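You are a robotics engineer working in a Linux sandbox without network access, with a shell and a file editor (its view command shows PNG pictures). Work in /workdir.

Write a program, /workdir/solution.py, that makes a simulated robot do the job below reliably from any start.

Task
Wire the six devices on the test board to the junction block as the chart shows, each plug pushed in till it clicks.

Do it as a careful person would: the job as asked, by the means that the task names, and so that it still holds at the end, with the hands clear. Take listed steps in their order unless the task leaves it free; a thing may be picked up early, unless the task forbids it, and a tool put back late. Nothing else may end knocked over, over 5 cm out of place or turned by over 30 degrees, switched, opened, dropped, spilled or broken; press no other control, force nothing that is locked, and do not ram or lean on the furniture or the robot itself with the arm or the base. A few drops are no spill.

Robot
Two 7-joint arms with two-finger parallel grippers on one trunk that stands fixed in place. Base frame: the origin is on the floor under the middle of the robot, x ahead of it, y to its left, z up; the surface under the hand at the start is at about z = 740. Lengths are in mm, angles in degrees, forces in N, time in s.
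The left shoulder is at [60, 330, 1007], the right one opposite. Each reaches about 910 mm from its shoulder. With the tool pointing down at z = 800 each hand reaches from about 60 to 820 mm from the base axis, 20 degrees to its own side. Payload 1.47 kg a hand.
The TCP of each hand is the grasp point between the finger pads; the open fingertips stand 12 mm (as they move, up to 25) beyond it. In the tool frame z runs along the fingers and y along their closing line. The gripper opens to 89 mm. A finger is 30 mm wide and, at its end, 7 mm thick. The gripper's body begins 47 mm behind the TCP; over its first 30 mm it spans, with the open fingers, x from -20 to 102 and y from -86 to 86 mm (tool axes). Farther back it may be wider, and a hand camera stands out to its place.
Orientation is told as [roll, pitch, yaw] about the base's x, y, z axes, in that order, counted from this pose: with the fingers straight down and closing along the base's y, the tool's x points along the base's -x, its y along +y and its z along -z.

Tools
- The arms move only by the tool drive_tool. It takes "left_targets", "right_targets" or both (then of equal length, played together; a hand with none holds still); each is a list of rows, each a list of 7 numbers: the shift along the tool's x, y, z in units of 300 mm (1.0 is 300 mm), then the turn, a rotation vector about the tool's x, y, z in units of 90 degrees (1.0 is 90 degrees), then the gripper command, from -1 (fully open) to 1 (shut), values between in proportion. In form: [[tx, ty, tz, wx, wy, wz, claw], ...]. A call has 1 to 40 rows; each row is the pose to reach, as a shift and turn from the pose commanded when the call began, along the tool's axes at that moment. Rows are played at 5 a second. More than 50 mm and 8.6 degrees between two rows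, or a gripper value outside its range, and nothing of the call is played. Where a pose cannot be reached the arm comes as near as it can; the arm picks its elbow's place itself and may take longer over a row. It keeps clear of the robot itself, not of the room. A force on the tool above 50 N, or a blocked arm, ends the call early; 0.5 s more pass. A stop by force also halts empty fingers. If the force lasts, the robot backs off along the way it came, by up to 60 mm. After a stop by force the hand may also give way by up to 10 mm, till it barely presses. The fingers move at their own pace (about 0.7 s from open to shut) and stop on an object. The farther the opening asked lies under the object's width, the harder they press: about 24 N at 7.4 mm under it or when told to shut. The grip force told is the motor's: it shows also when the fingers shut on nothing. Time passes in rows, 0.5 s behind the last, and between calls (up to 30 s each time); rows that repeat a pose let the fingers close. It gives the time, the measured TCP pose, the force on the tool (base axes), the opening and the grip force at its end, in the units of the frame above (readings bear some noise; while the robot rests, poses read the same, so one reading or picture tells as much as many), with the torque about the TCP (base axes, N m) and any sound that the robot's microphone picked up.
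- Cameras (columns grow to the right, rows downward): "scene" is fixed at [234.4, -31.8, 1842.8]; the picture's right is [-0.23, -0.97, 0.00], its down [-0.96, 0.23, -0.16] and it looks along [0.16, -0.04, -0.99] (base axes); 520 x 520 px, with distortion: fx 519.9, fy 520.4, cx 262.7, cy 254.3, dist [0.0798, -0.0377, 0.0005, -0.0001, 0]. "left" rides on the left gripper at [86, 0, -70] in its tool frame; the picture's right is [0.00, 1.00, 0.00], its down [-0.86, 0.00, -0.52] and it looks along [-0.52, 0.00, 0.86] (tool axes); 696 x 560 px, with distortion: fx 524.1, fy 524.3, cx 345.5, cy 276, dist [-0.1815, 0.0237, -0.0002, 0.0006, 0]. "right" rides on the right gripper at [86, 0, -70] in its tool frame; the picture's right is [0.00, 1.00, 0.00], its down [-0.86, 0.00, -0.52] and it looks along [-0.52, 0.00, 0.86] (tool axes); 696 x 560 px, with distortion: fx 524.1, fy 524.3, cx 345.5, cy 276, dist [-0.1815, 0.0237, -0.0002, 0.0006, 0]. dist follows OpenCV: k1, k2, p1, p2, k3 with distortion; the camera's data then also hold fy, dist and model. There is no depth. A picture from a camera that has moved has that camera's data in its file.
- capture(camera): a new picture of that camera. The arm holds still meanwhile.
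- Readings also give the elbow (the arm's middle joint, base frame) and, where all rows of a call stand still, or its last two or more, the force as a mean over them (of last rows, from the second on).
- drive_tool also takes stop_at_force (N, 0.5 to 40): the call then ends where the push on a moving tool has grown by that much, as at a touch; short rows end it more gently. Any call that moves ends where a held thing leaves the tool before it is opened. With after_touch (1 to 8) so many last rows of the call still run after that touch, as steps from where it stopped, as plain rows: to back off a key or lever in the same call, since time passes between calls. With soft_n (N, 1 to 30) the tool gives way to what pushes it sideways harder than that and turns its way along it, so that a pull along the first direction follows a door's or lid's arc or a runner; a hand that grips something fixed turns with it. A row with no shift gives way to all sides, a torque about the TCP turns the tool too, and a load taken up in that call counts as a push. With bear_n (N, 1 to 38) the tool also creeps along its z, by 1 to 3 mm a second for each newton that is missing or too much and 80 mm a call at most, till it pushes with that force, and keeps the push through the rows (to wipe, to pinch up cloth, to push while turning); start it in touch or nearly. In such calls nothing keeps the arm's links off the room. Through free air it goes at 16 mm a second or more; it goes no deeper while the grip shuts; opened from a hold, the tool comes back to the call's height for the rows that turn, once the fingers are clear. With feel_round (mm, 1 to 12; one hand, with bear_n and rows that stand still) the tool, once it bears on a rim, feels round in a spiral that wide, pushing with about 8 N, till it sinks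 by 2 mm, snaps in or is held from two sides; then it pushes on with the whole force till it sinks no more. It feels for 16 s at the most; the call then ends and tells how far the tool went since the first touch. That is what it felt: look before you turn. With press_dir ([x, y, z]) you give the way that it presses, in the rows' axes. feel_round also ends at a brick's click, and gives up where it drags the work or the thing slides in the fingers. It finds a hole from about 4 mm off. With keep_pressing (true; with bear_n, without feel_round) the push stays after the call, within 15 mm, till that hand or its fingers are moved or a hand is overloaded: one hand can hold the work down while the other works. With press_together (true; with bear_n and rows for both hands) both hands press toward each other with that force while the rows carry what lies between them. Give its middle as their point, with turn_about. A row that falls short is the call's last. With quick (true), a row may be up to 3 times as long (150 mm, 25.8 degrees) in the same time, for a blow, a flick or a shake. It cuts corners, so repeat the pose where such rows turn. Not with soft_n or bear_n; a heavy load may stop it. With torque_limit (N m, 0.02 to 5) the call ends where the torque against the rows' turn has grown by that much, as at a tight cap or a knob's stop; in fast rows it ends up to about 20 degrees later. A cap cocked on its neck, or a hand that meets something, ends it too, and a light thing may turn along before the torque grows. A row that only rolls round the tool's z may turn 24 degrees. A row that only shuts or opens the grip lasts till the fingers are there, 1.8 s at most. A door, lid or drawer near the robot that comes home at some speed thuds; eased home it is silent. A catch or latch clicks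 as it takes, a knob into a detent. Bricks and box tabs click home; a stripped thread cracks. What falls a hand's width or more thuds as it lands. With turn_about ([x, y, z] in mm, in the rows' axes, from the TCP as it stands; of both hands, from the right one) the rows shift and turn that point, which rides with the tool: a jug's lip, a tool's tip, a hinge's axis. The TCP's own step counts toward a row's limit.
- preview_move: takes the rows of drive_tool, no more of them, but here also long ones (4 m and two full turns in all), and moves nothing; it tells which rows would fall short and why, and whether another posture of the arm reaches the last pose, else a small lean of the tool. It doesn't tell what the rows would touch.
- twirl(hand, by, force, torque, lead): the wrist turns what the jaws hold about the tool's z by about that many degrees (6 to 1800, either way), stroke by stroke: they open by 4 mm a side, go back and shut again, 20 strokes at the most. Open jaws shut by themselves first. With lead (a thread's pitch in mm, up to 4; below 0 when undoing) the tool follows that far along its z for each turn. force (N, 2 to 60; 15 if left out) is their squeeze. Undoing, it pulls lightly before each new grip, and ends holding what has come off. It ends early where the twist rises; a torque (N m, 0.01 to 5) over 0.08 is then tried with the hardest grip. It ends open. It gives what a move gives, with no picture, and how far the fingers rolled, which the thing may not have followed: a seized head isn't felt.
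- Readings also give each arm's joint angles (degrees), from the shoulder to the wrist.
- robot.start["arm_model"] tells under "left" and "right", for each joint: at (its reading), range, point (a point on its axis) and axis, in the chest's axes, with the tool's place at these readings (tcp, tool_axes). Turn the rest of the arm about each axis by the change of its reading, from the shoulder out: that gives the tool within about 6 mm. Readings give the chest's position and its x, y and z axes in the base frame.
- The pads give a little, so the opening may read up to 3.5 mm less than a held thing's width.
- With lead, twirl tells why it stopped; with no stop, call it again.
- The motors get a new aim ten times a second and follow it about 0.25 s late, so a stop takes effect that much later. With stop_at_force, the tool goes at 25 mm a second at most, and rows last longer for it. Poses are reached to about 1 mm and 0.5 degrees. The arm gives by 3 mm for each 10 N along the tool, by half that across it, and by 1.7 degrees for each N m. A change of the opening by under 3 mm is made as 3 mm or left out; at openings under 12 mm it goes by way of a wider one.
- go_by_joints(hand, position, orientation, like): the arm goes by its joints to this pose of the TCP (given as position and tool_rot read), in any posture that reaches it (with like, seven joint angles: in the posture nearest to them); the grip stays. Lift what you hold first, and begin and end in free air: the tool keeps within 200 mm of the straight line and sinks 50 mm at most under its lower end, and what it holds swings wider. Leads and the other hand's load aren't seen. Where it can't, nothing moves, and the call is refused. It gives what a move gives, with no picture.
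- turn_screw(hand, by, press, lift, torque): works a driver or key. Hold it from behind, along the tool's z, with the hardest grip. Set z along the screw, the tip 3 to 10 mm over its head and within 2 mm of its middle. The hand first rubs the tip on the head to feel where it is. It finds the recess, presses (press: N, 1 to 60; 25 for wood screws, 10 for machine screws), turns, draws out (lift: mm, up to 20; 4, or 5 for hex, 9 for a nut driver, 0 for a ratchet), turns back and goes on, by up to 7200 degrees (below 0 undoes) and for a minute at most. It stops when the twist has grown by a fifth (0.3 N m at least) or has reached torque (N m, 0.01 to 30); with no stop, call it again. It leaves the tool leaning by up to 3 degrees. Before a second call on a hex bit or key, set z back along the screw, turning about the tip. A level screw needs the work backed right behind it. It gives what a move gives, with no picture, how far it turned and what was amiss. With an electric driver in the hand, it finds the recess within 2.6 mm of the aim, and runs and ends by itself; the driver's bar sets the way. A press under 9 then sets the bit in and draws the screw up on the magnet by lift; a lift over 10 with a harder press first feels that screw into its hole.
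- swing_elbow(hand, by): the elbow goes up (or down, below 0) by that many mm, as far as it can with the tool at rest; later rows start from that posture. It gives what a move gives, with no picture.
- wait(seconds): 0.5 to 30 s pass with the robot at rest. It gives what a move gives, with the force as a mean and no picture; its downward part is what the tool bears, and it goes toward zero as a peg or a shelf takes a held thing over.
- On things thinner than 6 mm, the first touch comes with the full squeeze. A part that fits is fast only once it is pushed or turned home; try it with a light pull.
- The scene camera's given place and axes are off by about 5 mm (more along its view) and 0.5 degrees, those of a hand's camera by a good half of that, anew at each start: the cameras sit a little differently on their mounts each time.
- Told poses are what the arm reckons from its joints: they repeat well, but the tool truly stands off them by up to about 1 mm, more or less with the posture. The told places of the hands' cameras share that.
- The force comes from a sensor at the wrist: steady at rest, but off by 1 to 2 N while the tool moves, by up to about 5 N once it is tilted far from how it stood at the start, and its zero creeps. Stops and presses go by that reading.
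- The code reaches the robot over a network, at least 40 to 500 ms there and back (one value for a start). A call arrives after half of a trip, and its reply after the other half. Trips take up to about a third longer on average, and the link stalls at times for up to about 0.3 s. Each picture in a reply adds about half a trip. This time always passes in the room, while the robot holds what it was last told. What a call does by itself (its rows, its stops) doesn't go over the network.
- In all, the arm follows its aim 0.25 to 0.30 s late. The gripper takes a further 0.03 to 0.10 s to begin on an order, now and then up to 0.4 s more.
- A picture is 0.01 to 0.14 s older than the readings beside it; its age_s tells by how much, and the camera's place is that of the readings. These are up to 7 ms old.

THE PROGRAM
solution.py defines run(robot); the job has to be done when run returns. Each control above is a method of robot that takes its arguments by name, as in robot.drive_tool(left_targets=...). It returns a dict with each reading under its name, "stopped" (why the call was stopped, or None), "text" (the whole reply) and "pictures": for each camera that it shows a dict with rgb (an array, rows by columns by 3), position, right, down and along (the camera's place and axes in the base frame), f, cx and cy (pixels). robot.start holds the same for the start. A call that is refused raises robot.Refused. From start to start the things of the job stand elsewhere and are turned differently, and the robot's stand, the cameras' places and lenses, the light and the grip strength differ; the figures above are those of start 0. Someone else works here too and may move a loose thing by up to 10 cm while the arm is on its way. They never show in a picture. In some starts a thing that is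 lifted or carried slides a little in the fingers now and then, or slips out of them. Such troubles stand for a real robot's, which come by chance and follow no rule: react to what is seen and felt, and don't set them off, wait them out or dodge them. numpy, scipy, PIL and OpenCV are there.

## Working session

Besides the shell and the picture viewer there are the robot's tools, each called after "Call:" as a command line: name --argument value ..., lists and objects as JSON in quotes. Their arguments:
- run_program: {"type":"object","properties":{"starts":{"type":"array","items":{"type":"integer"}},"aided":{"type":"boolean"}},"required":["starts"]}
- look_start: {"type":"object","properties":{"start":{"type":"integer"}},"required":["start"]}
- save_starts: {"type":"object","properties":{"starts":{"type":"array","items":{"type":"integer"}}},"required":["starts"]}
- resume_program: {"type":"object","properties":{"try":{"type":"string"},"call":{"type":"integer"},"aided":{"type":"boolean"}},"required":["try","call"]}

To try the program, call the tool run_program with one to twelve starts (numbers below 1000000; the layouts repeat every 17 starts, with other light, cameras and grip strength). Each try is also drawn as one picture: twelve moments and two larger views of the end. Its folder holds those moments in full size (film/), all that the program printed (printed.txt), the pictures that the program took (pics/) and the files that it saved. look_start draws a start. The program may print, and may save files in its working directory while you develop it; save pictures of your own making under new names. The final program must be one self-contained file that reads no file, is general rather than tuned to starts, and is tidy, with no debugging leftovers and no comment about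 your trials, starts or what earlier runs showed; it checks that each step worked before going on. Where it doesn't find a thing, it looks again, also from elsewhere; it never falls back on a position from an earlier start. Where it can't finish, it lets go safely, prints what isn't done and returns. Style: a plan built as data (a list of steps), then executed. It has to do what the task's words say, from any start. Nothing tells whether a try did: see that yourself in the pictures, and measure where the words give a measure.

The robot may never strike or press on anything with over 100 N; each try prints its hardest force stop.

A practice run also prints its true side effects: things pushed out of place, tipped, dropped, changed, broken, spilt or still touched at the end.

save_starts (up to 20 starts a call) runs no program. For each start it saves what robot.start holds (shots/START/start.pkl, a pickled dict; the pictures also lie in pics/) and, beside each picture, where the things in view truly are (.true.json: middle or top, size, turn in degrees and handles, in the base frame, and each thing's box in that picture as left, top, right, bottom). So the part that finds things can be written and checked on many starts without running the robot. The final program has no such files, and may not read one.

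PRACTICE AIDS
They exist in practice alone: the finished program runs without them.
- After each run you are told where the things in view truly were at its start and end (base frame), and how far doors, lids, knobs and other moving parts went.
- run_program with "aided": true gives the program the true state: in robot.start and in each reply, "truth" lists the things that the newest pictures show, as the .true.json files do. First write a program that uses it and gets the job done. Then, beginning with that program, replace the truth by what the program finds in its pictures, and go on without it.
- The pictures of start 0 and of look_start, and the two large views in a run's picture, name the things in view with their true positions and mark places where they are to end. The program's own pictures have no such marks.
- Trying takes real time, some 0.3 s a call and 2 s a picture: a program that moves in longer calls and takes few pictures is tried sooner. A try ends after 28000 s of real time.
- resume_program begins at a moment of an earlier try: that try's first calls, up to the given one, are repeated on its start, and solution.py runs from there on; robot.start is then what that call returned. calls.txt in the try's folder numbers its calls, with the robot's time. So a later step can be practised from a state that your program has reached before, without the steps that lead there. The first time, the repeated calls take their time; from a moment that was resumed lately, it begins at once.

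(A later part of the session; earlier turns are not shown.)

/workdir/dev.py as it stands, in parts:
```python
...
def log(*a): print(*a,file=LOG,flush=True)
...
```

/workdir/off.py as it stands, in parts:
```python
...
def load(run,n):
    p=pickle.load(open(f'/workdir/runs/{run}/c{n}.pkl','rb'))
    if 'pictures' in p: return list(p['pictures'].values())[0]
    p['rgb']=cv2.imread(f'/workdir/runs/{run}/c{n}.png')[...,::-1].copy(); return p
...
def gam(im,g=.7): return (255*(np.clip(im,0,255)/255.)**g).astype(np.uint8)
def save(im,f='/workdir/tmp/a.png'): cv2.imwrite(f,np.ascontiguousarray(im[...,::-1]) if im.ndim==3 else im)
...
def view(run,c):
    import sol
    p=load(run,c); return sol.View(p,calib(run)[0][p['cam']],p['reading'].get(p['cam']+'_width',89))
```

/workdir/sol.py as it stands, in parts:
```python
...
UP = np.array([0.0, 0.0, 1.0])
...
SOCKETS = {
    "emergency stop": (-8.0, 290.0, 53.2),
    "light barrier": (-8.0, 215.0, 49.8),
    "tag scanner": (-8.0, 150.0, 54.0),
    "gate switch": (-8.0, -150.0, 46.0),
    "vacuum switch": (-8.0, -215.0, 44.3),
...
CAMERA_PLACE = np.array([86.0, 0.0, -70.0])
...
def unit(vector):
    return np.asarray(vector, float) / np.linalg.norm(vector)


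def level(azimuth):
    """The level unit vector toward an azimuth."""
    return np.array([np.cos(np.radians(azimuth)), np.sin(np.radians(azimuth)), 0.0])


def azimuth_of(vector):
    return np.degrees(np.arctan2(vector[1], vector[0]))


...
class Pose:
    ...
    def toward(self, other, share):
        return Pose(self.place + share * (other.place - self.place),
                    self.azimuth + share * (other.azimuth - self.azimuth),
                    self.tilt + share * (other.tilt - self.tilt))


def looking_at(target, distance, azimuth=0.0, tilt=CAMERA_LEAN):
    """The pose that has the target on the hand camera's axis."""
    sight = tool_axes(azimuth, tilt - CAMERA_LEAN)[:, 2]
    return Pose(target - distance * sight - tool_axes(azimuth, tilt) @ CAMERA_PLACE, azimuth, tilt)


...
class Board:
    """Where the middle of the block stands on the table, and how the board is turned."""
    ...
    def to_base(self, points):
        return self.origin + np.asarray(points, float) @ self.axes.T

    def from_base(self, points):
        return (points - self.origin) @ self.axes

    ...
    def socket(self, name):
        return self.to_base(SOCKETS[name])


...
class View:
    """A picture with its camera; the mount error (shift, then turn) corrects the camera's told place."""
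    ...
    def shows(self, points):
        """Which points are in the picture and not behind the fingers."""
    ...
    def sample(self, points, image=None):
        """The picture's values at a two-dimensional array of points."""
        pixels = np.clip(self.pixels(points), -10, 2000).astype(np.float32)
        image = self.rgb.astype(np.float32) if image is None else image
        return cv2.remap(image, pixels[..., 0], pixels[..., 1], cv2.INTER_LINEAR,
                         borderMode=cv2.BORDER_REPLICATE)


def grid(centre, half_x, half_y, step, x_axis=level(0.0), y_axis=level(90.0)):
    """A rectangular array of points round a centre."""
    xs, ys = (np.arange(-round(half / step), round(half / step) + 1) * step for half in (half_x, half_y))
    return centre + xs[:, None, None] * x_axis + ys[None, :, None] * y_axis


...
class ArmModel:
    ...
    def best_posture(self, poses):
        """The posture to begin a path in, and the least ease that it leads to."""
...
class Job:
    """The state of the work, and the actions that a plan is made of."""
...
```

View /workdir/runs/030_start91/film.png

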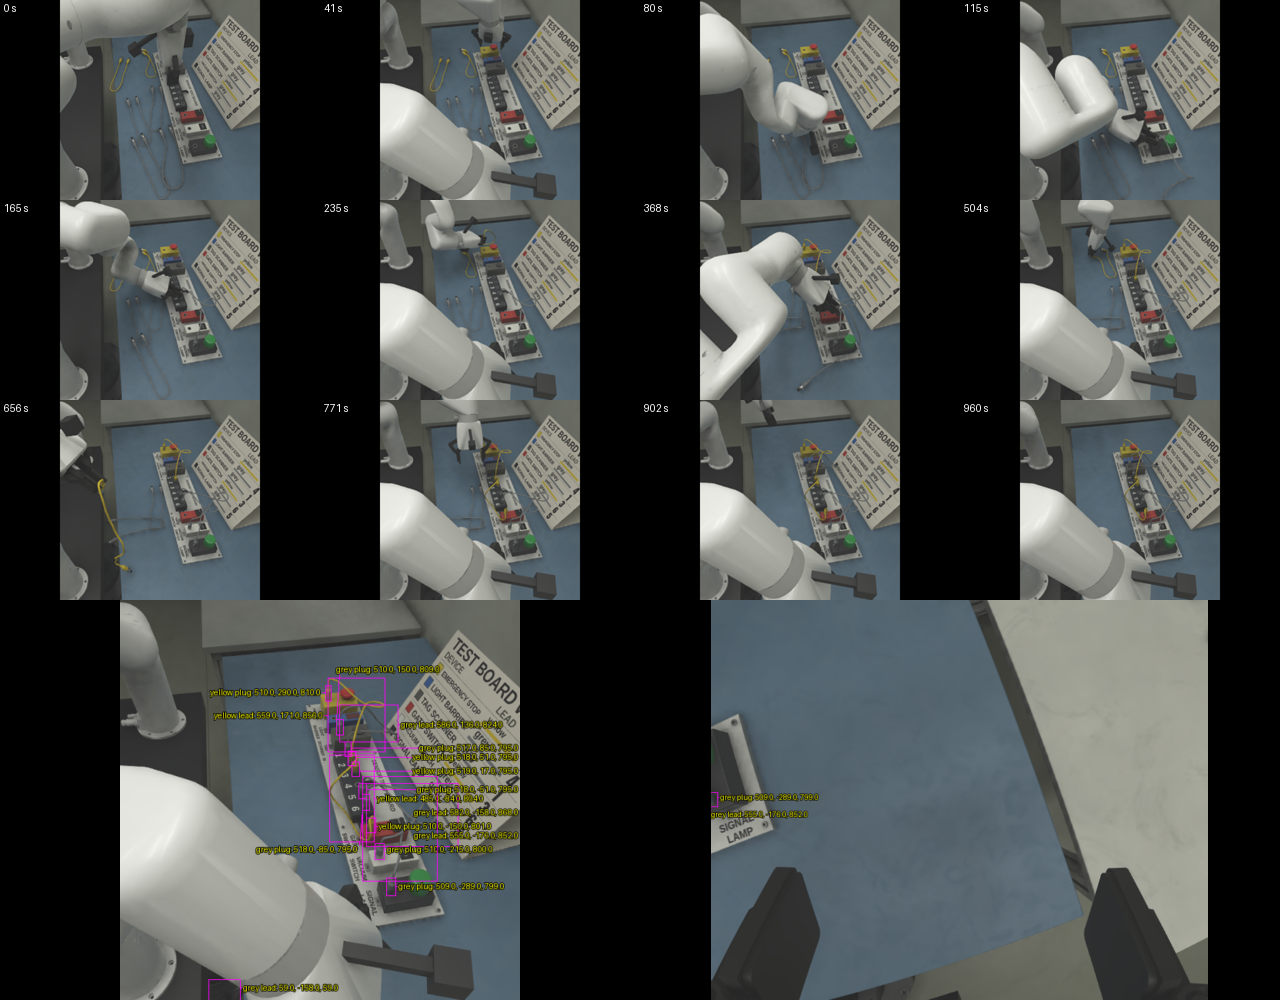

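```bash
cd /workdir && export OMP_NUM_THREADS=1 && grep -n "survey.*capture" runs/030_start91/log.txt | awk '{print $1}' | tr '\n' ' '; sed -n 486,498p runs/030_start91/log.txt | cut -c1-200; cat > t52.py <<'E'
from off import *; from sol import *
run='runs/030_start91/'
ns=[int(l.split()[0]) for l in open(run+'log.txt') if 'survey' in l and 'capture' in l]
out=[]
for k in (0,2,3,4,5):
    g=ns[4*k:4*k+4]; pts=grid(np.array([400,0,742.]),220,560,1.5); im=np.zeros((*pts.shape[:2],3),np.float32)
    for n in g:
        p=pickle.load(open(f'{run}c{n}.pkl','rb')); p['rgb']=cv2.imread(f'{run}c{n}.png')[...,::-1]; v=View(p); s=v.shows(pts); im[s]=v.sample(pts)[s]
    out.append(im[::-1,::-1].astype(np.uint8))
save(np.vstack([np.hstack(out[:2]),np.hstack(out[2:4]),np.hstack([out[4],out[4]*0])]))
E
python3 t52.py
```

```text
28:28 30:30 33:33 35:35 104:88 106:90 109:93 111:95 190:156 192:158 195:161 197:163 268:217 270:219 273:222 275:224 388:302 390:304 393:307 395:309 478:370 480:372 483:375 485:377 553:428 555:430 558:433 560:435 563:437 565:439 568:442 570:444 573:446 575:448 578:451 580:453 583:455 585:457 588:460 590:462 593:464 595:466 598:469 600:471 603:473 605:475 608:478 610:480 CHOOSE Link(device='tag scanner', colour='grey', port='port 1') left [406.1  51.7] port 1 [345.7 245.6] 142 -54 3
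378 swing<swing_to L t770/2089 [406.6  54.4 930. ] [ 0 20 87] F [ 0.7 -0.4 -0.4] w 88.9 j [ 58 -10 -26 137  19  44 -73] 
379 bring<look_for L t771/2091 [406.1  56.3 927.3] [ 0 20 87] F [ 0.6 -0.6 -0.7] w 88.9 j [ 58 -10 -26 137  19  43 -74] 
380 look_for<pick_up capture left
FOUND True (array([-0., -1.]), 1, 'crowd', np.float64(0.0), 'hits', np.False_)
381 take<lift L t775/2100 [405.3  40.3 790.8] [  0 -20  87] F [ 0.8 -0.4 -0.1] w 27.7 j [ 62  23 -17 119 -10  54 -40] 
382 touch<take L t778/2106 [404.8  40.4 768.5] [  0 -20  87] F [ 1.2 -0.5  0.4] w 27.7 j [ 61  25 -16 120  -9  50 -40] ["stopped in row 12 (left hand): the force on the tool changed by as much as was 
383 take<lift L t779/2107 [405.   40.4 769.6] [  0 -20  88] F [ 0.9 -0.4  0.1] w 27.7 j [ 61  25 -16 120 -10  50 -40] 
384 grip<shut_on L t780/2111 [404.9  40.3 769.5] [  0 -20  88] F [ 0.8 -0.6 -0.1] w 14.8 j [ 62  25 -16 120 -10  50 -39] 
385 take<lift L t782/2118 [405.1  39.4 868.6] [  0 -20  88] F [ 1.  -0.8 -0.7] w 14.8 j [ 62  14 -16 116 -12  65 -40] 
386 lay_and_plug_in<begin L t787/2140 [ 319.    52.  1200.4] [  0  31 168] F [ 0.7 -0.6 -0.5] w 14.8 j [ 49 -34   7 119 -18  73  46] ['heard: thud, thud']
387 lay_and_plug_in<begin L t790/2156 [ 230.3  231.6 1200.4] [   0   50 -160] F [ 1.2 -0.4 -0.4] w 14.8 j [ 40 -69  20 139 -28  90  66] 
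388 lay_and_plug_in<begin L t792/2164 [ 230.5  231.8 1165.5] [   0   50 -160] F [ 0.8 -0.7 -0.4] w 14.8 j [ 42 -72  21 145 -27  88  68] 
```

View /workdir/tmp/a.png

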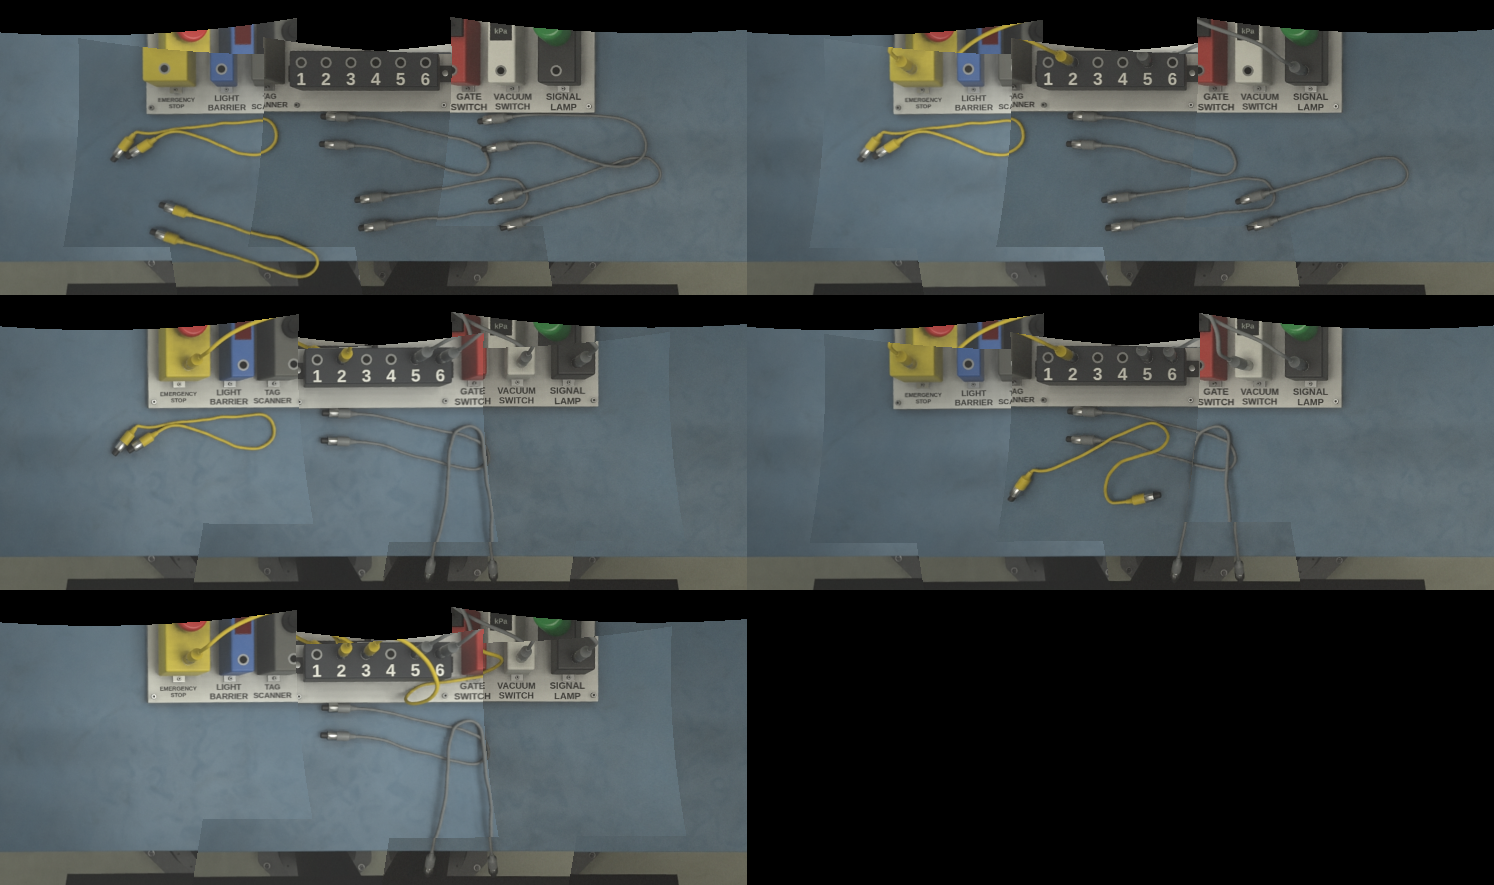

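```bash
cd /workdir && grep -n "VIEW\|heard: pop" runs/030_start84/log.txt | cut -c1-60,170-230 | tail -24; n=$(grep -n "VIEW r2" runs/030_start84/log.txt | tail -1 | cut -d: -f1); sed -n "$((n+1)),$((n+32))p" runs/030_start84/log.txt | cut -c1-200
```

```text
674:VIEW r1 527 left -45.0
677:VIEW r1 529 left 45.0
680:VIEW r1 531 left 0.0
685:VIEW r1 535 right 45.0
688:VIEW r1 537 right -45.0
691:VIEW r1 539 right -0.0
709:557 pull<at L t1030/3101 [594.4  90.  836.5] [   0   70 
720:568 pull<at L t1048/3152 [594.5 229.1 834.4] [   0   70 
740:VIEW r2 587 left -45.0
743:VIEW r2 589 left 45.0
748:VIEW r2 593 right 45.0
751:VIEW r2 595 right -45.0
818:VIEW r3 645 left -45.0
821:VIEW r3 647 left 45.0
826:VIEW r3 651 right 45.0
829:VIEW r3 653 right -45.0
596 swing<swing_to R t1107/3269 [ 523.1 -103.6  953.6] [  0  40 160] F [ 0.7 -0.8  0.3] w 88.8 j [ 42  -2  -6 130 -56  40  96] 
597 take_in_socket<push_again R t1110/3275 [ 570.3 -120.5  822. ] [ -1  70 160] F [ 1.4 -1.2  0.2] w 23.5 j [  46   26   -6  128 -109   56  156] 
598 touch<take_in_socket R t1113/3289 [ 594.5 -129.7  812.4] [  0  70 160] F [ 0.7 -1.6  0.4] w 24.0 j [  43   29   -8  125 -112   55  156] 
599 grip<shut_on R t1114/3296 [ 594.5 -130.   812.1] [  0  70 160] F [-0.8 -1.1  2.1] w 13.7 j [  43   30   -8  125 -111   55  156] 
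600 press<push_again R t1116/3305 [ 591.5 -128.2  810.1] [ -1  70 160] F [-3.4 -1.2  4.7] w 3.6 j [  43   30   -7  125 -111   54  156] 
PUSH 7.0 0.0 [-4.   0.9 -3.7] [-4.5 -1.6  4.5] 
601 press<push_again R t1117/3312 [ 591.8 -127.7  807.3] [  0  70 160] F [-6.8 -0.7  7.7] w 3.6 j [  43   30   -7  125 -111   55  156] 
PUSH 12.0 0.0 [-3.9  1.4 -6.5] [-7.9 -2.3  7.5] 
602 press<push_again R t1118/3318 [ 591.3 -127.7  803.4] [ -1  69 159] F [-9.8 -0.2  9.9] w 3.6 j [  43   30   -7  125 -112   54  157] 
PUSH 16.0 0.0 [ -4.4   1.4 -10.4] [-10.9  -2.9   9.7] 
603 press<push_again R t1119/3326 [ 591.6 -127.9  800.5] [ -1  69 160] F [-13.9   0.3  14.2] w 3.1 j [  43   31   -7  125 -112   54  157] 
PUSH 19.0 0.0 [ -4.3   1.4 -13.4] [-14.9  -3.8  14. ] 
604 press<push_again R t1120/3335 [ 591.3 -127.5  799.5] [ -1  69 159] F [-18.2   0.1  21.6] w 3.1 j [  43   31   -7  124 -112   54  158] 
PUSH 20.5 0.0 [ -4.6   1.7 -14.4] [-18.9  -5.5  21.4] 
605 press<push_again R t1122/3342 [ 592.6 -128.6  799.5] [ -2  69 159] F [-21.5   2.4  20.6] w 3.1 j [  43   31   -7  125 -112   54  158] 
PUSH 20.5 1.5 [ -3.    1.3 -14.4] [-22.8  -4.4  20.4] 
606 press<push_again R t1123/3349 [ 592.9 -129.2  799.5] [ -2  69 159] F [-21.1   3.6  21. ] w 3.1 j [  43   31   -7  125 -113   54  158] 
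PUSH 20.5 -1.5 [ -2.5   0.9 -14.4] [-22.8  -3.2  20.8] 
607 press<push_again R t1124/3356 [ 595.2 -130.9  804. ] [ -1  70 160] F [-20.9   5.1  10.6] w 3.1 j [  42   30   -7  125 -113   54  158] 
PUSH 4.0 0.0 [ 0.4 -0.  -9.8] [-23.1  -1.7  10.4] 
608 grip<back_off R t1126/3370 [ 591.6 -130.9  806.2] [ -1  70 160] F [ 0.9 -1.5  0.2] w 22.3 j [  43   30   -7  126 -113   55  158] 
609 back_off<push_again R t1130/3383 [ 523.4 -104.6  953. ] [  0  40 160] F [ 0.7 -1.2  0.4] w 22.3 j [ 38  -2  -3 131 -55  40  95] 
610 swing<swing_to R t1133/3390 [ 379.6 -540.1 1069.9] [  0  31 160] F [ 0.7 -1.   0.3] w 22.3 j [-30 -42  -6 147   5  45 -18] 
611 swing<swing_to L t1136/3395 [524.2  48.7 970.9] [   0   40 -150] F [-0.2 -0.2 -0.7] w 88.3 j [ 37   7   7 116 -49  56 103] 
612 take_in_socket<push_again L t1138/3400 [567.6  75.2 840.3] [  -1   70 -150] F [-0.4 -0.2 -0.2] w 24.0 j [ 50  31  -4 117 -89  65 145] 
613 touch<take_in_socket L t1142/3405 [590.3  88.1 830.9] [  -1   70 -150] F [-0.7 -0.1 -0.1] w 24.0 j [ 48  33  -5 115 -91  62 146] 
614 grip<shut_on L t1143/3407 [590.3  88.  830.8] [  -1   70 -150] F [-0.6  0.1  0. ] w 0.0 j [ 48  33  -5 115 -91  62 146] 
615 grip<shut_on L t1144/3409 [590.2  88.  830.8] [  -1   70 -150] F [-0.4  0.  -0.1] w 28.1 j [ 48  33  -5 115 -91  62 146] 
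616 take_in_socket<push_again L t1146/3412 [567.7  75.4 839.9] [  -1   70 -151] F [-0.3  0.1 -0.6] w 28.1 j [ 50  31  -4 117 -89  65 145] 
617 rise<let_go L t1148/3414 [567.2  74.7 930.6] [  -1   70 -151] F [-0.5  0.1 -0.1] w 28.1 j [ 50  19  -3 119 -85  66 134] 
618 swing<swing_to L t1149/3416 [524.  189.9 970.2] [   0   40 -150] F [-0.6 -0.2 -0.4] w 28.1 j [ 27  -8   0 135 -53  43  94] 
619 bring<at L t1151/3419 [524.5 188.4 970.1] [   0   40 -150] F [-0.4 -0.6 -0.5] w 88.8 j [ 27  -8   0 135 -53  43  94] 
```

```bash
cd /workdir && export OMP_NUM_THREADS=1 && for s in 80 82 83 84; do echo == $s; grep "push_again\|grip<shut_on" runs/030_start$s/log.txt | awk '/take_in_socket<push_again/{on=1} on' | grep "grip<shut\|press" | sed -E 's/.* (grip|press)<.* w ([0-9.]+) .*/\1 \2/' | tr '\n' ' ' | sed 's/press //g'; echo; done; grep -n "VIEW r2" runs/030_start83/log.txt | tail -1; awk '/VIEW r2/{c++} c==4' runs/030_start83/log.txt | grep -v PUSH | sed -n 2,60p | grep -n "heard\|shut_on\|let_go" | cut -c1-190
```

```text
== 80
grip 0.0 grip 28.0 grip 0.0 grip 28.0 grip 0.0 grip 28.0 grip 14.8 14.8 14.8 14.8 14.8 14.8 14.8 14.8 14.8 
== 82
grip 8.5 grip 27.6 grip 0.0 grip 27.9 grip 14.8 14.8 14.8 14.8 14.8 14.8 14.8 14.8 14.8 grip 14.4 14.4 14.4 14.4 14.4 14.4 14.4 14.4 14.4 
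== 83
grip 0.0 grip 27.5 grip 0.0 grip 28.1 grip 14.9 14.9 14.9 14.9 14.9 14.9 14.9 14.9 14.9 grip 0.0 grip 28.1 
== 84
grip 13.7 3.6 3.6 3.6 3.1 3.1 3.1 3.1 3.1 grip 0.0 grip 28.1 grip 0.0 grip 28.1 grip 15.1 14.9 14.9 14.9 14.9 14.9 14.9 14.9 14.9 
642:VIEW r2 519 right -45.0
4:523 grip<shut_on R t976/2742 [496.7 -42.4 814.3] [  0  70 160] F [0.9 1.4 2. ] w 0.0 j [ 56  28  -1 127 -94  65 154] 
5:524 grip<shut_on R t977/2747 [496.6 -43.3 814.2] [  0  70 160] F [-0.2 -0.5  1.9] w 27.5 j [ 56  28  -1 127 -94  65 154] 
7:526 rise<let_go R t980/2756 [472.5 -34.1 929.4] [  0  70 160] F [0.9 1.6 1.9] w 28.1 j [ 57  10   2 132 -86  68 138] 
12:531 grip<shut_on R t990/2780 [497.1 -76.3 814.3] [  0  70 160] F [0.6 1.4 2.1] w 0.0 j [  46   25    6  132 -100   67  156] 
13:532 grip<shut_on R t991/2785 [497.1 -76.3 814.3] [  0  70 160] F [0.6 1.5 2. ] w 28.1 j [  46   25    6  132 -100   67  156] 
15:534 rise<let_go R t994/2791 [472.3 -67.6 929.1] [  0  70 160] F [0.9 1.3 1.7] w 28.1 j [ 46   5  10 137 -89  66 140] 
20:539 grip<shut_on L t1008/2816 [491.3 139.9 828.8] [   1   70 -149] F [0.6 1.4 0.8] w 14.9 j [ 40  20   9 137 -93  70 156] 
36:555 grip<shut_on R t1037/2879 [ 491.5 -138.   821.2] [  0  70 150] F [1.  1.9 2.1] w 0.0 j [  -5   37   56  137 -106   94  153] 
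37:556 grip<shut_on R t1038/2880 [ 491.4 -138.   821.1] [  0  70 150] F [1.1 1.9 2.2] w 28.1 j [  -5   37   56  137 -106   94  153] 
39:558 rise<let_go R t1041/2885 [ 468.6 -125.   929.9] [  0  70 150] F [1.  2.  1.8] w 28.1 j [-24  15  80 140 -90  83 141] 
45:563 swing<swing_to L t1056/2930 [368.6   2.2 938.8] [   0   70 -135] F [0.3 1.3 0.1] w 88.3 j [ 72  22   3 111 -56  96 141] ['heard: pop, pop, pop']
```

```bash
cd /workdir && export OMP_NUM_THREADS=1 && cat > t53.py <<'E'
from off import *; from sol import *
def views(s,tag):
    run=f'runs/030_start{s}/'; cal=pickle.load(open(run+'cal.pk','rb')); out=[]
    for l in open(run+'log.txt'):
        if l.startswith('VIEW '+tag):
            _,_,n,side,az=l.split(); p=pickle.load(open(f'{run}c{n}.pkl','rb')); p['rgb']=cv2.imread(f'{run}c{n}.png')[...,::-1]
            m,o,y=cal[side]; out.append((side,float(az),View(p,m),Board(o,y)))
    return out
if __name__=='__main__':
    vs=views(84,'r3')
    ims=[gam(v.rgb) for _,_,v,_ in vs]
    save(np.vstack([np.hstack(ims[:2]),np.hstack(ims[2:4])]))
E
python3 t53.py
```

```text
(no output)
```

View /workdir/tmp/a.png

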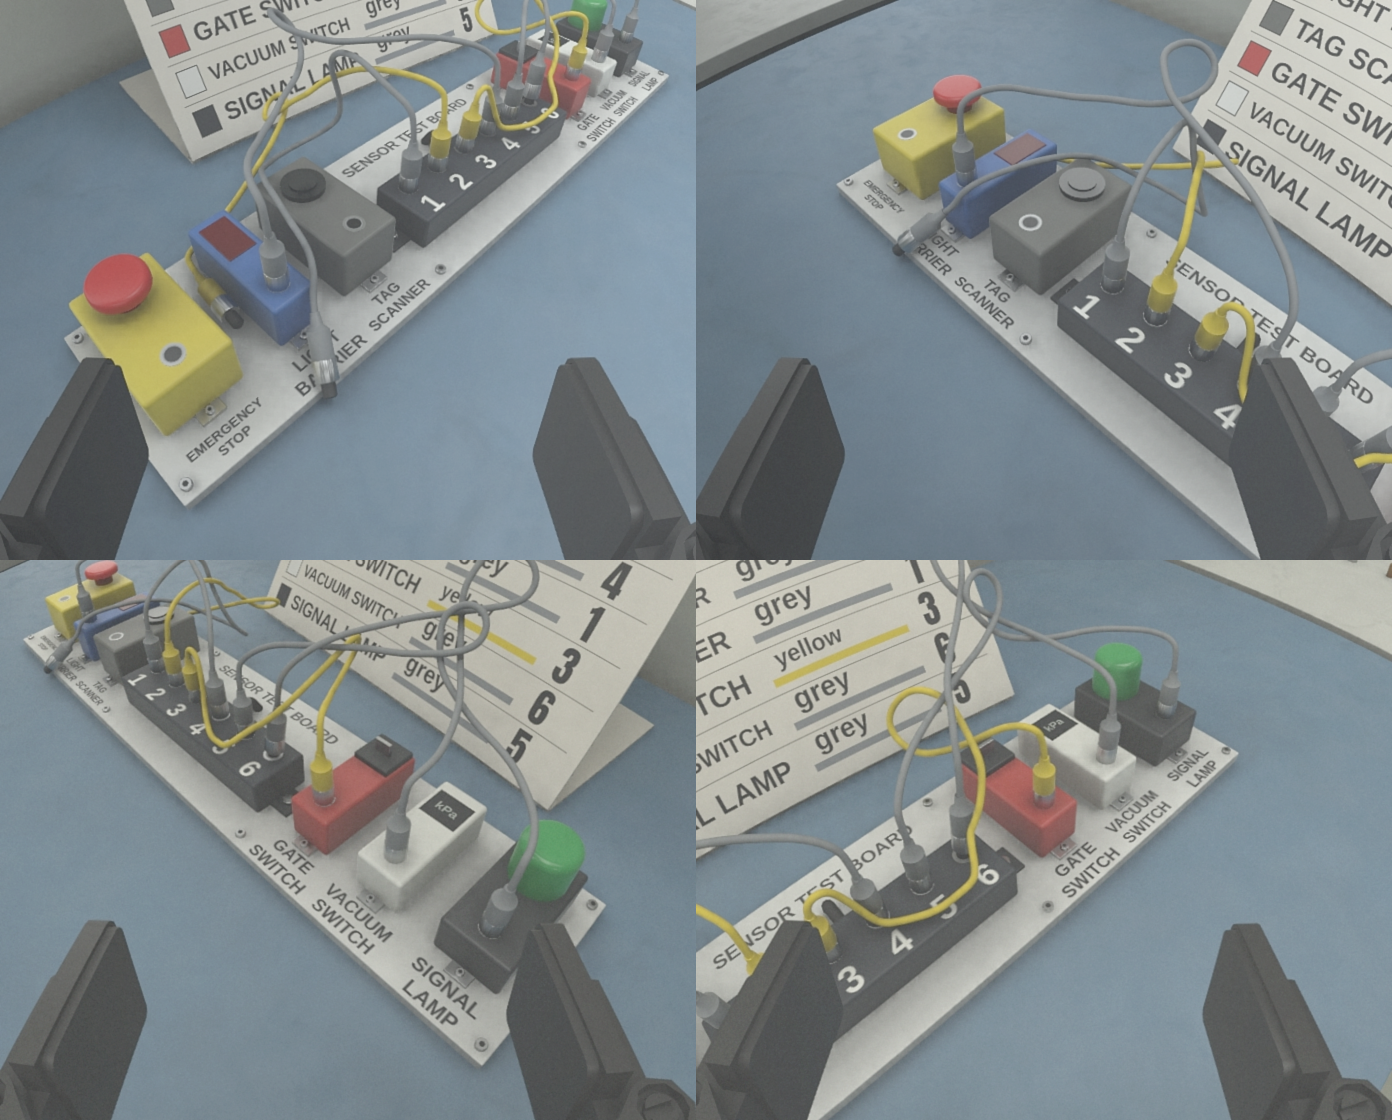

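```bash
cd /workdir && export OMP_NUM_THREADS=1 && cat > t54.py <<'E'
from t53 import *
def flat(v,b,s):
    m=b.socket(s); to=azimuth_of(v.place-m)
    pts=grid(m+22*UP+7.5*level(to),30,13,.4,-UP,level(to+90))
    im=gam(v.sample(pts).astype(np.uint8)).copy()
    for h in (0,13.5,30.9): im[int((52-h)/.4),:6]=(255,0,0)
    if not v.shows(m+np.outer([0,40],UP)).all(): im//=4
    return im
rows=[]
for s,tag in ((84,'r3'),(84,'r2'),(82,'r1'),(80,'r1'),(83,'r2')):
    vs=views(s,tag); row=[]
    for name in SOCKETS:
        side='left' if SOCKETS[name][1]>0 else 'right'
        row+=[flat(v,b,name) for sd,az,v,b in vs if sd==side and abs(az)>1]
    rows.append(np.hstack(row))
save(np.vstack(rows))
E
python3 t54.py
```

```text
(no output)
```

View /workdir/tmp/a.png

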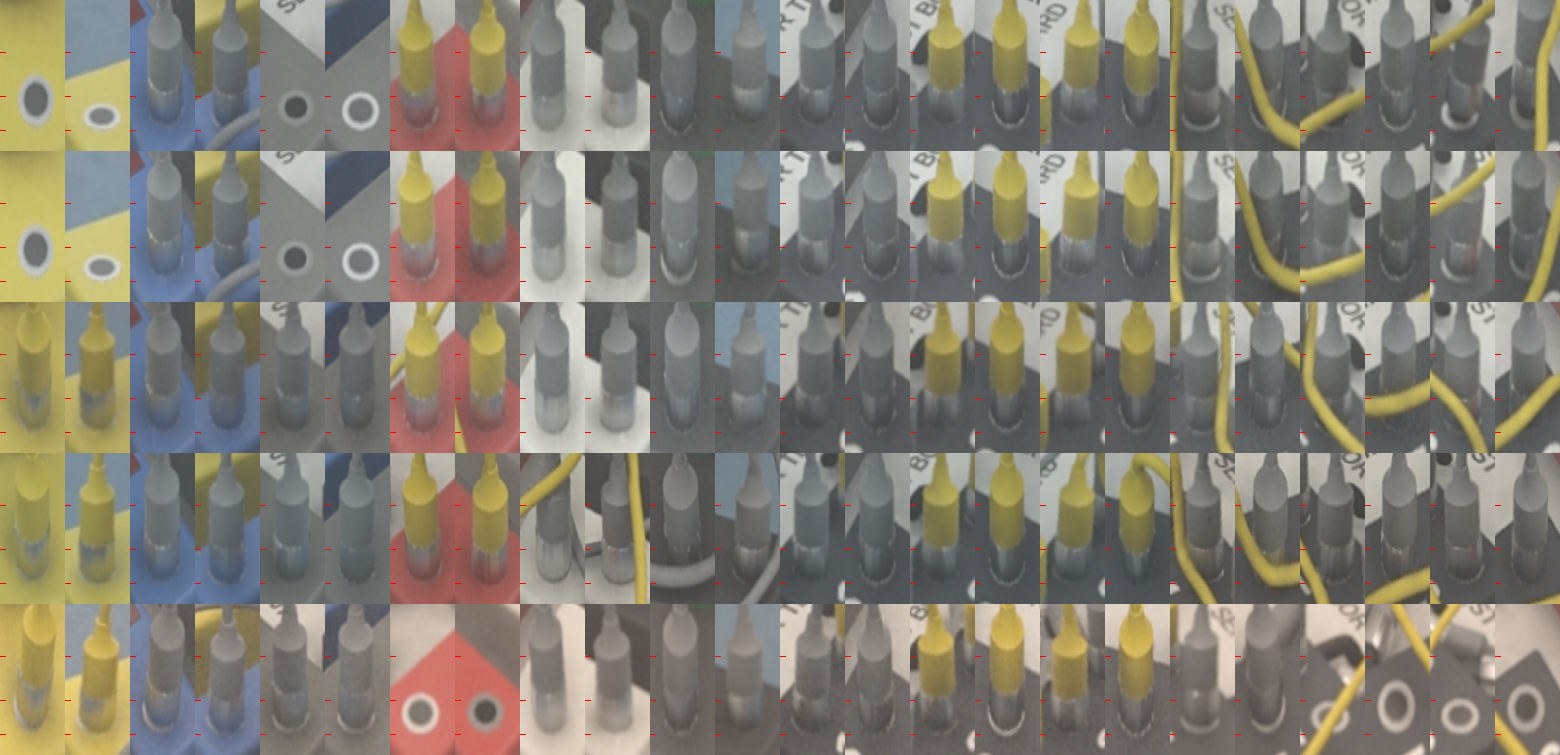

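```bash
cd /workdir && export OMP_NUM_THREADS=1 && cat > t55.py <<'E'
from t53 import *
def shoulder_scores(view, mouth, shifts, rims):
    light = np.log(cv2.GaussianBlur(view.rgb.astype(np.float32).mean(axis=-1), (0, 0), 0.8) + 10.0)
    facing = azimuth_of(view.place - mouth); tot=0
    for height,half,share,sign,w in rims:
        rim = mouth + np.array([7.5 * level(facing + a) for a in np.linspace(-half, half, 9)]) + height * UP
        pts = rim + shifts[:, None]*[share,share,1]
        e=np.tanh((view.sample(pts+1.0*UP, light) - view.sample(pts-1.0*UP, light))/0.1)
        tot=tot+w*(sign*e if sign else np.abs(e)).mean(axis=1)
    return tot
shifts=np.array(list(product(np.arange(-5,5.1,.5),np.arange(-5,5.1,.5),np.arange(-4,10.1,.5))))
if __name__=='__main__':
  for rims in ([(31.5,70,1,1,1)],):
    for s in (80,82,83,84):
      for tag in ('r1','r2','r3'):
        vs=views(s,tag)
        for side in ('left','right'):
            mine=[(v,b) for sd,az,v,b in vs if sd==side and abs(az)>1]; b=mine[0][1]; out=[]
            for name in SOCKETS:
                if (SOCKETS[name][1]>0)!=(side=='left'): continue
                m=b.socket(name)
                sc=np.mean([shoulder_scores(v,m,shifts,rims) for v,_ in mine],axis=0)-0.01*np.linalg.norm(shifts[:,:2],axis=1)
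                k=sc.argmax(); out.append(f"{name[:2]+name[-1]} {shifts[k][2]:4.1f}({shifts[k][0]:4.1f},{shifts[k][1]:4.1f}){sc[k]:4.2f}")
            print(s,tag,side[0],' '.join(out))
E
python3 t55.py; cat > t56.py <<'E'
from off import *; from sol import *
class R: start=pickle.load(open('shots/4/start.pkl','rb'))
job=Job(R); pic=dict(R.start['pictures']['left'])
def fake(p):
    a=p.axes; c=dict(pic); c['position']=p.place+a@CAMERA_PLACE; c['right']=a@[0,1,0]; c['down']=a@[-.857,0,-.515]; c['along']=a@[-.515,0,.857]; return View(c)
for d,az,tilt,back,left in [(340,az,tilt,back,left) for az in (-55,-40,35,50) for tilt,back in ((55,70),(62,40)) for left in (130,170)]:
    es=[]; h=job.hands[0]
    for x,y in product((518,668),(-150,-100,0,50)):
        b=Board(np.array([x,y,740.]),0)
        for h in job.hands:
            p=looking_at(b.to_base([0,h.outward*left,55])-back*level(h.outward*az),d,h.outward*az,tilt)
            es.append(h.arm.best_posture([p])[1])
    v=fake(p); ss=[b.socket(s)+30*UP for s in SOCKETS if SOCKETS[s][1]<0]
    print((d,az,tilt,back,left),b.from_base(p.place).round(),np.round(np.sort(es)[:4]),[int(v.shows(grid(q,15,15,15)).all()) for q in ss],[round(np.degrees(np.arcsin(unit(v.place-q)[2]))) for q in ss])
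E
python3 t56.py
```

```text
80 r1 l emp  0.5( 0.5, 0.0)0.80 lir -0.5( 0.0, 0.0)0.76 tar -1.0( 0.0, 0.0)0.82 po1 -1.0( 0.0, 0.0)0.85 po2 -1.0( 0.0, 0.0)0.91 po3 -1.0(-2.5, 0.0)0.88
80 r1 r gah  0.0(-2.0, 1.0)0.75 vah  3.0(-2.0, 4.0)0.54 sip  0.0(-2.0, 0.5)0.78 po4 -0.5(-1.5,-1.0)0.85 po5 -0.5( 0.0,-0.5)0.81 po6 -0.5(-1.5, 0.0)0.80
80 r2 l emp -2.5(-5.0, 0.0)0.18 lir 10.0( 5.0, 1.5)0.17 tar -1.0( 0.0, 0.0)0.85 po1 -1.0( 0.0, 0.0)0.83 po2 -1.0( 0.0, 0.5)0.89 po3 -1.0(-2.0,-0.5)0.88
80 r2 r gah -0.5(-1.5, 1.0)0.76 vah -4.0( 1.0,-3.0)0.26 sip  0.0(-2.0, 0.5)0.76 po4 -0.5(-1.5,-1.0)0.83 po5  0.5( 3.0, 0.0)0.80 po6  2.5( 0.0,-0.5)0.82
80 r3 l emp -4.0(-1.0, 2.5)0.30 lir 10.0( 5.0, 1.5)0.13 tar -0.5( 0.0, 0.5)0.83 po1 -1.0( 0.0, 0.5)0.84 po2 -0.5(-0.5, 0.5)0.87 po3 -1.0(-2.0, 0.0)0.89
80 r3 r gah  0.0(-1.5, 1.0)0.75 vah -4.0( 1.5,-2.5)0.22 sip  0.0(-2.0, 0.5)0.76 po4 -1.0(-1.0,-1.0)0.86 po5  0.5( 3.0, 0.0)0.80 po6 -0.5(-0.5,-0.5)0.76
82 r1 l emp  1.0(-0.5,-0.5)0.86 lir -0.5( 0.0, 0.0)0.82 tar -0.5(-0.5, 0.0)0.86 po1  0.0(-1.5,-0.5)0.81 po2  0.0(-0.5, 0.0)0.92 po3  0.0(-0.5,-0.5)0.90
82 r1 r gah -1.0( 0.0,-0.5)0.86 vah  0.0(-1.0,-0.5)0.76 sip -0.5(-0.5, 0.0)0.82 po4 -1.5( 0.0, 0.5)0.92 po5 -1.0( 0.0,-1.0)0.89 po6 -1.0( 0.0, 0.0)0.82
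82 r2 l emp  1.0(-0.5,-0.5)0.85 lir 10.0( 5.0, 2.0)0.25 tar -0.5( 0.0, 0.0)0.84 po1  0.0(-1.5,-0.5)0.82 po2  1.0( 0.5, 1.0)0.89 po3  0.5(-0.5,-0.5)0.87
82 r2 r gah  0.5( 1.5, 0.0)0.87 vah -0.5(-0.5,-0.5)0.80 sip -0.5(-0.5, 0.0)0.82 po4 -1.0(-0.5, 0.5)0.90 po5 -0.5( 2.5,-0.5)0.88 po6  0.0( 2.5,-1.0)0.73
82 r3 l emp -1.0( 1.5,-0.5)0.78 lir 10.0( 5.0, 2.5)0.19 tar  0.0( 0.0, 0.0)0.84 po1  0.0(-0.5,-0.5)0.80 po2  0.0(-1.0, 0.5)0.91 po3  0.5( 0.5,-0.5)0.85
82 r3 r gah -0.5( 1.0, 1.0)0.87 vah  0.0(-0.5, 0.0)0.81 sip -0.5(-0.5, 0.0)0.82 po4 -0.5(-0.5, 0.5)0.90 po5  0.5( 3.0, 0.0)0.87 po6  1.0( 3.0,-1.5)0.76
83 r1 l emp -1.5( 2.5,-0.5)0.82 lir -1.5( 0.0,-1.5)0.83 tar -1.0( 0.0, 0.0)0.84 po1 -1.0(-1.5, 0.0)0.85 po2 -0.5( 2.0, 0.5)0.87 po3 -1.0( 0.0, 0.0)0.93
83 r1 r gah -1.5( 1.0, 2.0)0.88 vah -1.5(-1.0, 2.0)0.62 sip -0.5( 0.0, 1.0)0.81 po4  0.5(-3.5, 0.5)0.85 po5  0.5( 0.5, 0.0)0.88 po6 -0.5( 0.0, 1.0)0.78
83 r2 l emp  0.5( 1.5,-3.5)0.71 lir  0.0(-0.5,-2.5)0.78 tar  1.5( 0.0, 0.5)0.81 po1 -1.0(-1.5, 0.0)0.81 po2 -0.5( 2.5, 1.0)0.88 po3 -1.0( 0.0, 0.5)0.91
83 r2 r gah  5.5( 0.0,-4.0)0.31 vah -0.5( 0.5, 3.5)0.76 sip -0.5( 0.5, 0.5)0.79 po4  1.5( 1.0, 2.0)0.83 po5  3.0(-2.0, 3.0)0.92 po6  0.5(-0.5, 5.0)0.71
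83 r3 l emp  3.5( 0.0,-3.5)0.37 lir  7.5(-5.0, 1.0)0.53 tar -1.0(-1.0,-0.5)0.82 po1 -0.5(-1.5, 0.0)0.86 po2 -1.0(-0.5,-0.5)0.60 po3 -1.0( 0.0, 0.5)0.90
83 r3 r gah  7.0(-2.5,-5.0)0.36 vah  0.0( 0.0, 3.5)0.73 sip -1.0( 0.5, 1.0)0.79 po4  0.0(-0.5,-2.5)0.78 po5  3.0(-2.0, 3.5)0.90 po6 -3.5( 3.5, 2.5)0.64
84 r1 l emp  0.0( 1.0,-1.5)0.82 lir  0.0( 0.5,-1.0)0.82 tar  0.0( 0.0,-1.5)0.83 po1  1.0(-0.5,-1.5)0.82 po2  1.0(-0.5,-1.0)0.89 po3  1.5(-3.0,-2.5)0.85
84 r1 r gah  0.0(-2.0, 1.5)0.80 vah  0.5(-2.0, 0.0)0.70 sip  1.5(-2.5, 1.0)0.73 po4  0.0( 0.0, 1.0)0.81 po5 -0.5( 0.0,-0.5)0.88 po6 -1.5(-1.0, 0.5)0.75
84 r2 l emp -3.5( 0.0, 0.0)0.00 lir  0.0( 0.5,-1.0)0.83 tar  9.5( 0.0, 1.5)0.35 po1  1.0(-0.5,-1.5)0.80 po2  1.0(-0.5,-0.5)0.89 po3  1.5(-2.5,-2.0)0.84
84 r2 r gah  0.0(-1.0, 1.0)0.76 vah  1.0(-2.0, 0.0)0.69 sip  5.5(-3.5, 0.0)0.66 po4  0.5( 0.5, 1.0)0.84 po5  0.0( 0.0,-1.0)0.91 po6  0.0( 3.5,-2.5)0.61
84 r3 l emp -4.0( 0.0, 0.0)-0.00 lir -0.5( 1.0,-1.0)0.78 tar 10.0(-3.0, 2.0)0.37 po1  1.0(-0.5,-1.5)0.81 po2  1.0( 0.0,-1.0)0.88 po3  2.0(-3.0,-2.0)0.84
84 r3 r gah  0.0(-1.5, 1.0)0.82 vah  0.5(-2.0, 0.0)0.66 sip  2.0(-2.5, 0.5)0.71 po4  1.0(-0.5, 1.0)0.82 po5  0.0( 0.0,-0.5)0.89 po6 10.0( 0.0,-2.0)0.53
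(340, -55, 55, 70, 130) [-115. -294.  255.] [16. 18. 18. 20.] [1, 1, 0, 1, 1, 1] [57, 64, 69, 44, 47, 50]
(340, -55, 55, 70, 170) [-115. -334.  255.] [16. 17. 20. 20.] [1, 1, 1, 1, 1, 1] [53, 60, 67, 41, 43, 46]
(340, -55, 62, 40, 130) [-111. -289.  238.] [15. 15. 19. 19.] [1, 1, 0, 1, 1, 1] [54, 62, 67, 41, 44, 48]
(340, -55, 62, 40, 170) [-111. -329.  238.] [15. 15. 18. 20.] [1, 1, 1, 1, 1, 1] [50, 57, 65, 38, 41, 44]
(340, -40, 55, 70, 130) [-153. -259.  255.] [3. 3. 5. 7.] [1, 1, 0, 1, 1, 1] [57, 61, 62, 45, 48, 51]
(340, -40, 55, 70, 170) [-153. -299.  255.] [2. 5. 6. 6.] [1, 1, 1, 1, 1, 1] [53, 59, 62, 42, 45, 48]
(340, -40, 62, 40, 130) [-148. -254.  238.] [0. 0. 1. 4.] [1, 1, 0, 1, 1, 1] [54, 59, 60, 43, 45, 48]
(340, -40, 62, 40, 170) [-148. -294.  238.] [0. 3. 3. 3.] [1, 1, 1, 1, 1, 1] [51, 56, 60, 40, 42, 45]
(340, 35, 55, 70, 130) [-164.  -15.  255.] [20. 20. 20. 20.] [1, 1, 1, 1, 1, 1] [54, 48, 42, 60, 59, 58]
(340, 35, 55, 70, 170) [-164.  -55.  255.] [20. 20. 20. 20.] [1, 1, 1, 1, 1, 1] [57, 52, 45, 60, 60, 60]
(340, 35, 62, 40, 130) [-159.  -19.  238.] [20. 20. 20. 20.] [1, 1, 1, 1, 1, 1] [51, 45, 40, 57, 57, 55]
(340, 35, 62, 40, 170) [-159.  -59.  238.] [20. 20. 20. 20.] [1, 1, 1, 0, 1, 1] [54, 49, 43, 57, 57, 57]
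(340, 50, 55, 70, 130) [-129.   23.  255.] [-177.   -2.    5.   20.] [1, 1, 1, 1, 1, 1] [53, 47, 40, 64, 62, 59]
(340, 50, 55, 70, 170) [-129.  -17.  255.] [-10.  20.  20.  20.] [1, 1, 1, 1, 1, 1] [57, 50, 44, 66, 65, 63]
(340, 50, 62, 40, 130) [-124.   18.  238.] [-154.    3.    7.   20.] [1, 1, 1, 1, 1, 1] [50, 44, 38, 62, 60, 57]
(340, 50, 62, 40, 170) [-124.  -22.  238.] [-12.  20.  20.  20.] [1, 1, 1, 0, 1, 1] [54, 48, 41, 63, 62, 60]
```

```bash
cd /workdir && export OMP_NUM_THREADS=1 && cat > t57.py <<'E'
from off import *; from sol import *
class R: start=pickle.load(open('shots/4/start.pkl','rb'))
job=Job(R); pic=dict(R.start['pictures']['left'])
def fake(p):
    a=p.axes; c=dict(pic); c['position']=p.place+a@CAMERA_PLACE; c['right']=a@[0,1,0]; c['down']=a@[-.857,0,-.515]; c['along']=a@[-.515,0,.857]; return View(c)
def P(b,h,ahead,left,d,az,tilt): return looking_at(b.to_base([ahead,h.outward*left,55]),d,h.outward*az,tilt)
for A,B in product([(-40,227,350,-55,55),(-50,245,350,-55,48),(-30,240,350,-70,50)],[(-57,90,350,35,55),(-75,85,350,35,48)]):
  for mid in (None,25):
    es=[]
    for x,y in product((518,568,668),(-150,-100,0,50)):
        b=Board(np.array([x,y,740.]),0)
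        for h in job.hands:
            a,c=P(b,h,*A),P(b,h,*B); way=[a,c] if mid is None else [a,replace(a.toward(c,.3),tilt=mid),replace(a.toward(c,.7),tilt=mid),c]
            es.append(h.arm.best_posture(way)[1])
    print(A,B,mid,np.round(np.sort(es)[:6]))
  for p in (a,c):
    v=fake(p); ss=[b.socket(s)+20*UP for s in SOCKETS if SOCKETS[s][1]<0]
    print('    ',b.from_base(p.place).round(),[int(v.shows(grid(q,20,20,20)).all()) for q in ss],[round(np.degrees(np.arcsin(unit(v.place-q)[2]))) for q in ss])
E
python3 t57.py
```

```text
(-40, 227, 350, -55, 55) (-57, 90, 350, 35, 55) None [-1. -1.  1.  1.  3.  4.]
(-40, 227, 350, -55, 55) (-57, 90, 350, 35, 55) 25 [5. 5. 6. 7. 9. 9.]
     [-117. -337.  264.] [1, 1, 1, 1, 1, 1] [54, 61, 68, 42, 45, 48]
     [-167.  -13.  264.] [1, 1, 1, 1, 1, 1] [55, 50, 44, 61, 60, 59]
(-40, 227, 350, -55, 55) (-75, 85, 350, 35, 48) None [-1. -0.  1.  1.  2.  3.]
(-40, 227, 350, -55, 55) (-75, 85, 350, 35, 48) 25 [7. 7. 7. 8. 9. 9.]
     [-117. -337.  264.] [1, 1, 1, 1, 1, 1] [54, 61, 68, 42, 45, 48]
     [-163.  -23.  279.] [1, 1, 1, 1, 1, 1] [59, 53, 47, 64, 64, 63]
(-50, 245, 350, -55, 48) (-57, 90, 350, 35, 55) None [1. 1. 1. 2. 3. 3.]
(-50, 245, 350, -55, 48) (-57, 90, 350, 35, 55) 25 [ 7.  7.  8.  9. 10. 11.]
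     [-112. -333.  279.] [1, 1, 1, 0, 1, 1] [58, 65, 72, 45, 48, 51]
     [-167.  -13.  264.] [1, 1, 1, 1, 1, 1] [55, 50, 44, 61, 60, 59]
(-50, 245, 350, -55, 48) (-75, 85, 350, 35, 48) None [2. 2. 3. 4. 5. 5.]
(-50, 245, 350, -55, 48) (-75, 85, 350, 35, 48) 25 [11. 11. 11. 11. 11. 12.]
     [-112. -333.  279.] [1, 1, 1, 0, 1, 1] [58, 65, 72, 45, 48, 51]
     [-163.  -23.  279.] [1, 1, 1, 1, 1, 1] [59, 53, 47, 64, 64, 63]
(-30, 240, 350, -70, 50) (-57, 90, 350, 35, 55) None [0. 1. 1. 2. 2. 2.]
(-30, 240, 350, -70, 50) (-57, 90, 350, 35, 55) 25 [ 6.  8.  8. 10. 10. 10.]
     [ -70. -349.  275.] [1, 1, 1, 1, 1, 1] [57, 66, 75, 44, 47, 50]
     [-167.  -13.  264.] [1, 1, 1, 1, 1, 1] [55, 50, 44, 61, 60, 59]
(-30, 240, 350, -70, 50) (-75, 85, 350, 35, 48) None [0. 2. 2. 2. 2. 2.]
(-30, 240, 350, -70, 50) (-75, 85, 350, 35, 48) 25 [ 8. 10. 10. 11. 11. 12.]
     [ -70. -349.  275.] [1, 1, 1, 1, 1, 1] [57, 66, 75, 44, 47, 50]
     [-163.  -23.  279.] [1, 1, 1, 1, 1, 1] [59, 53, 47, 64, 64, 63]
```

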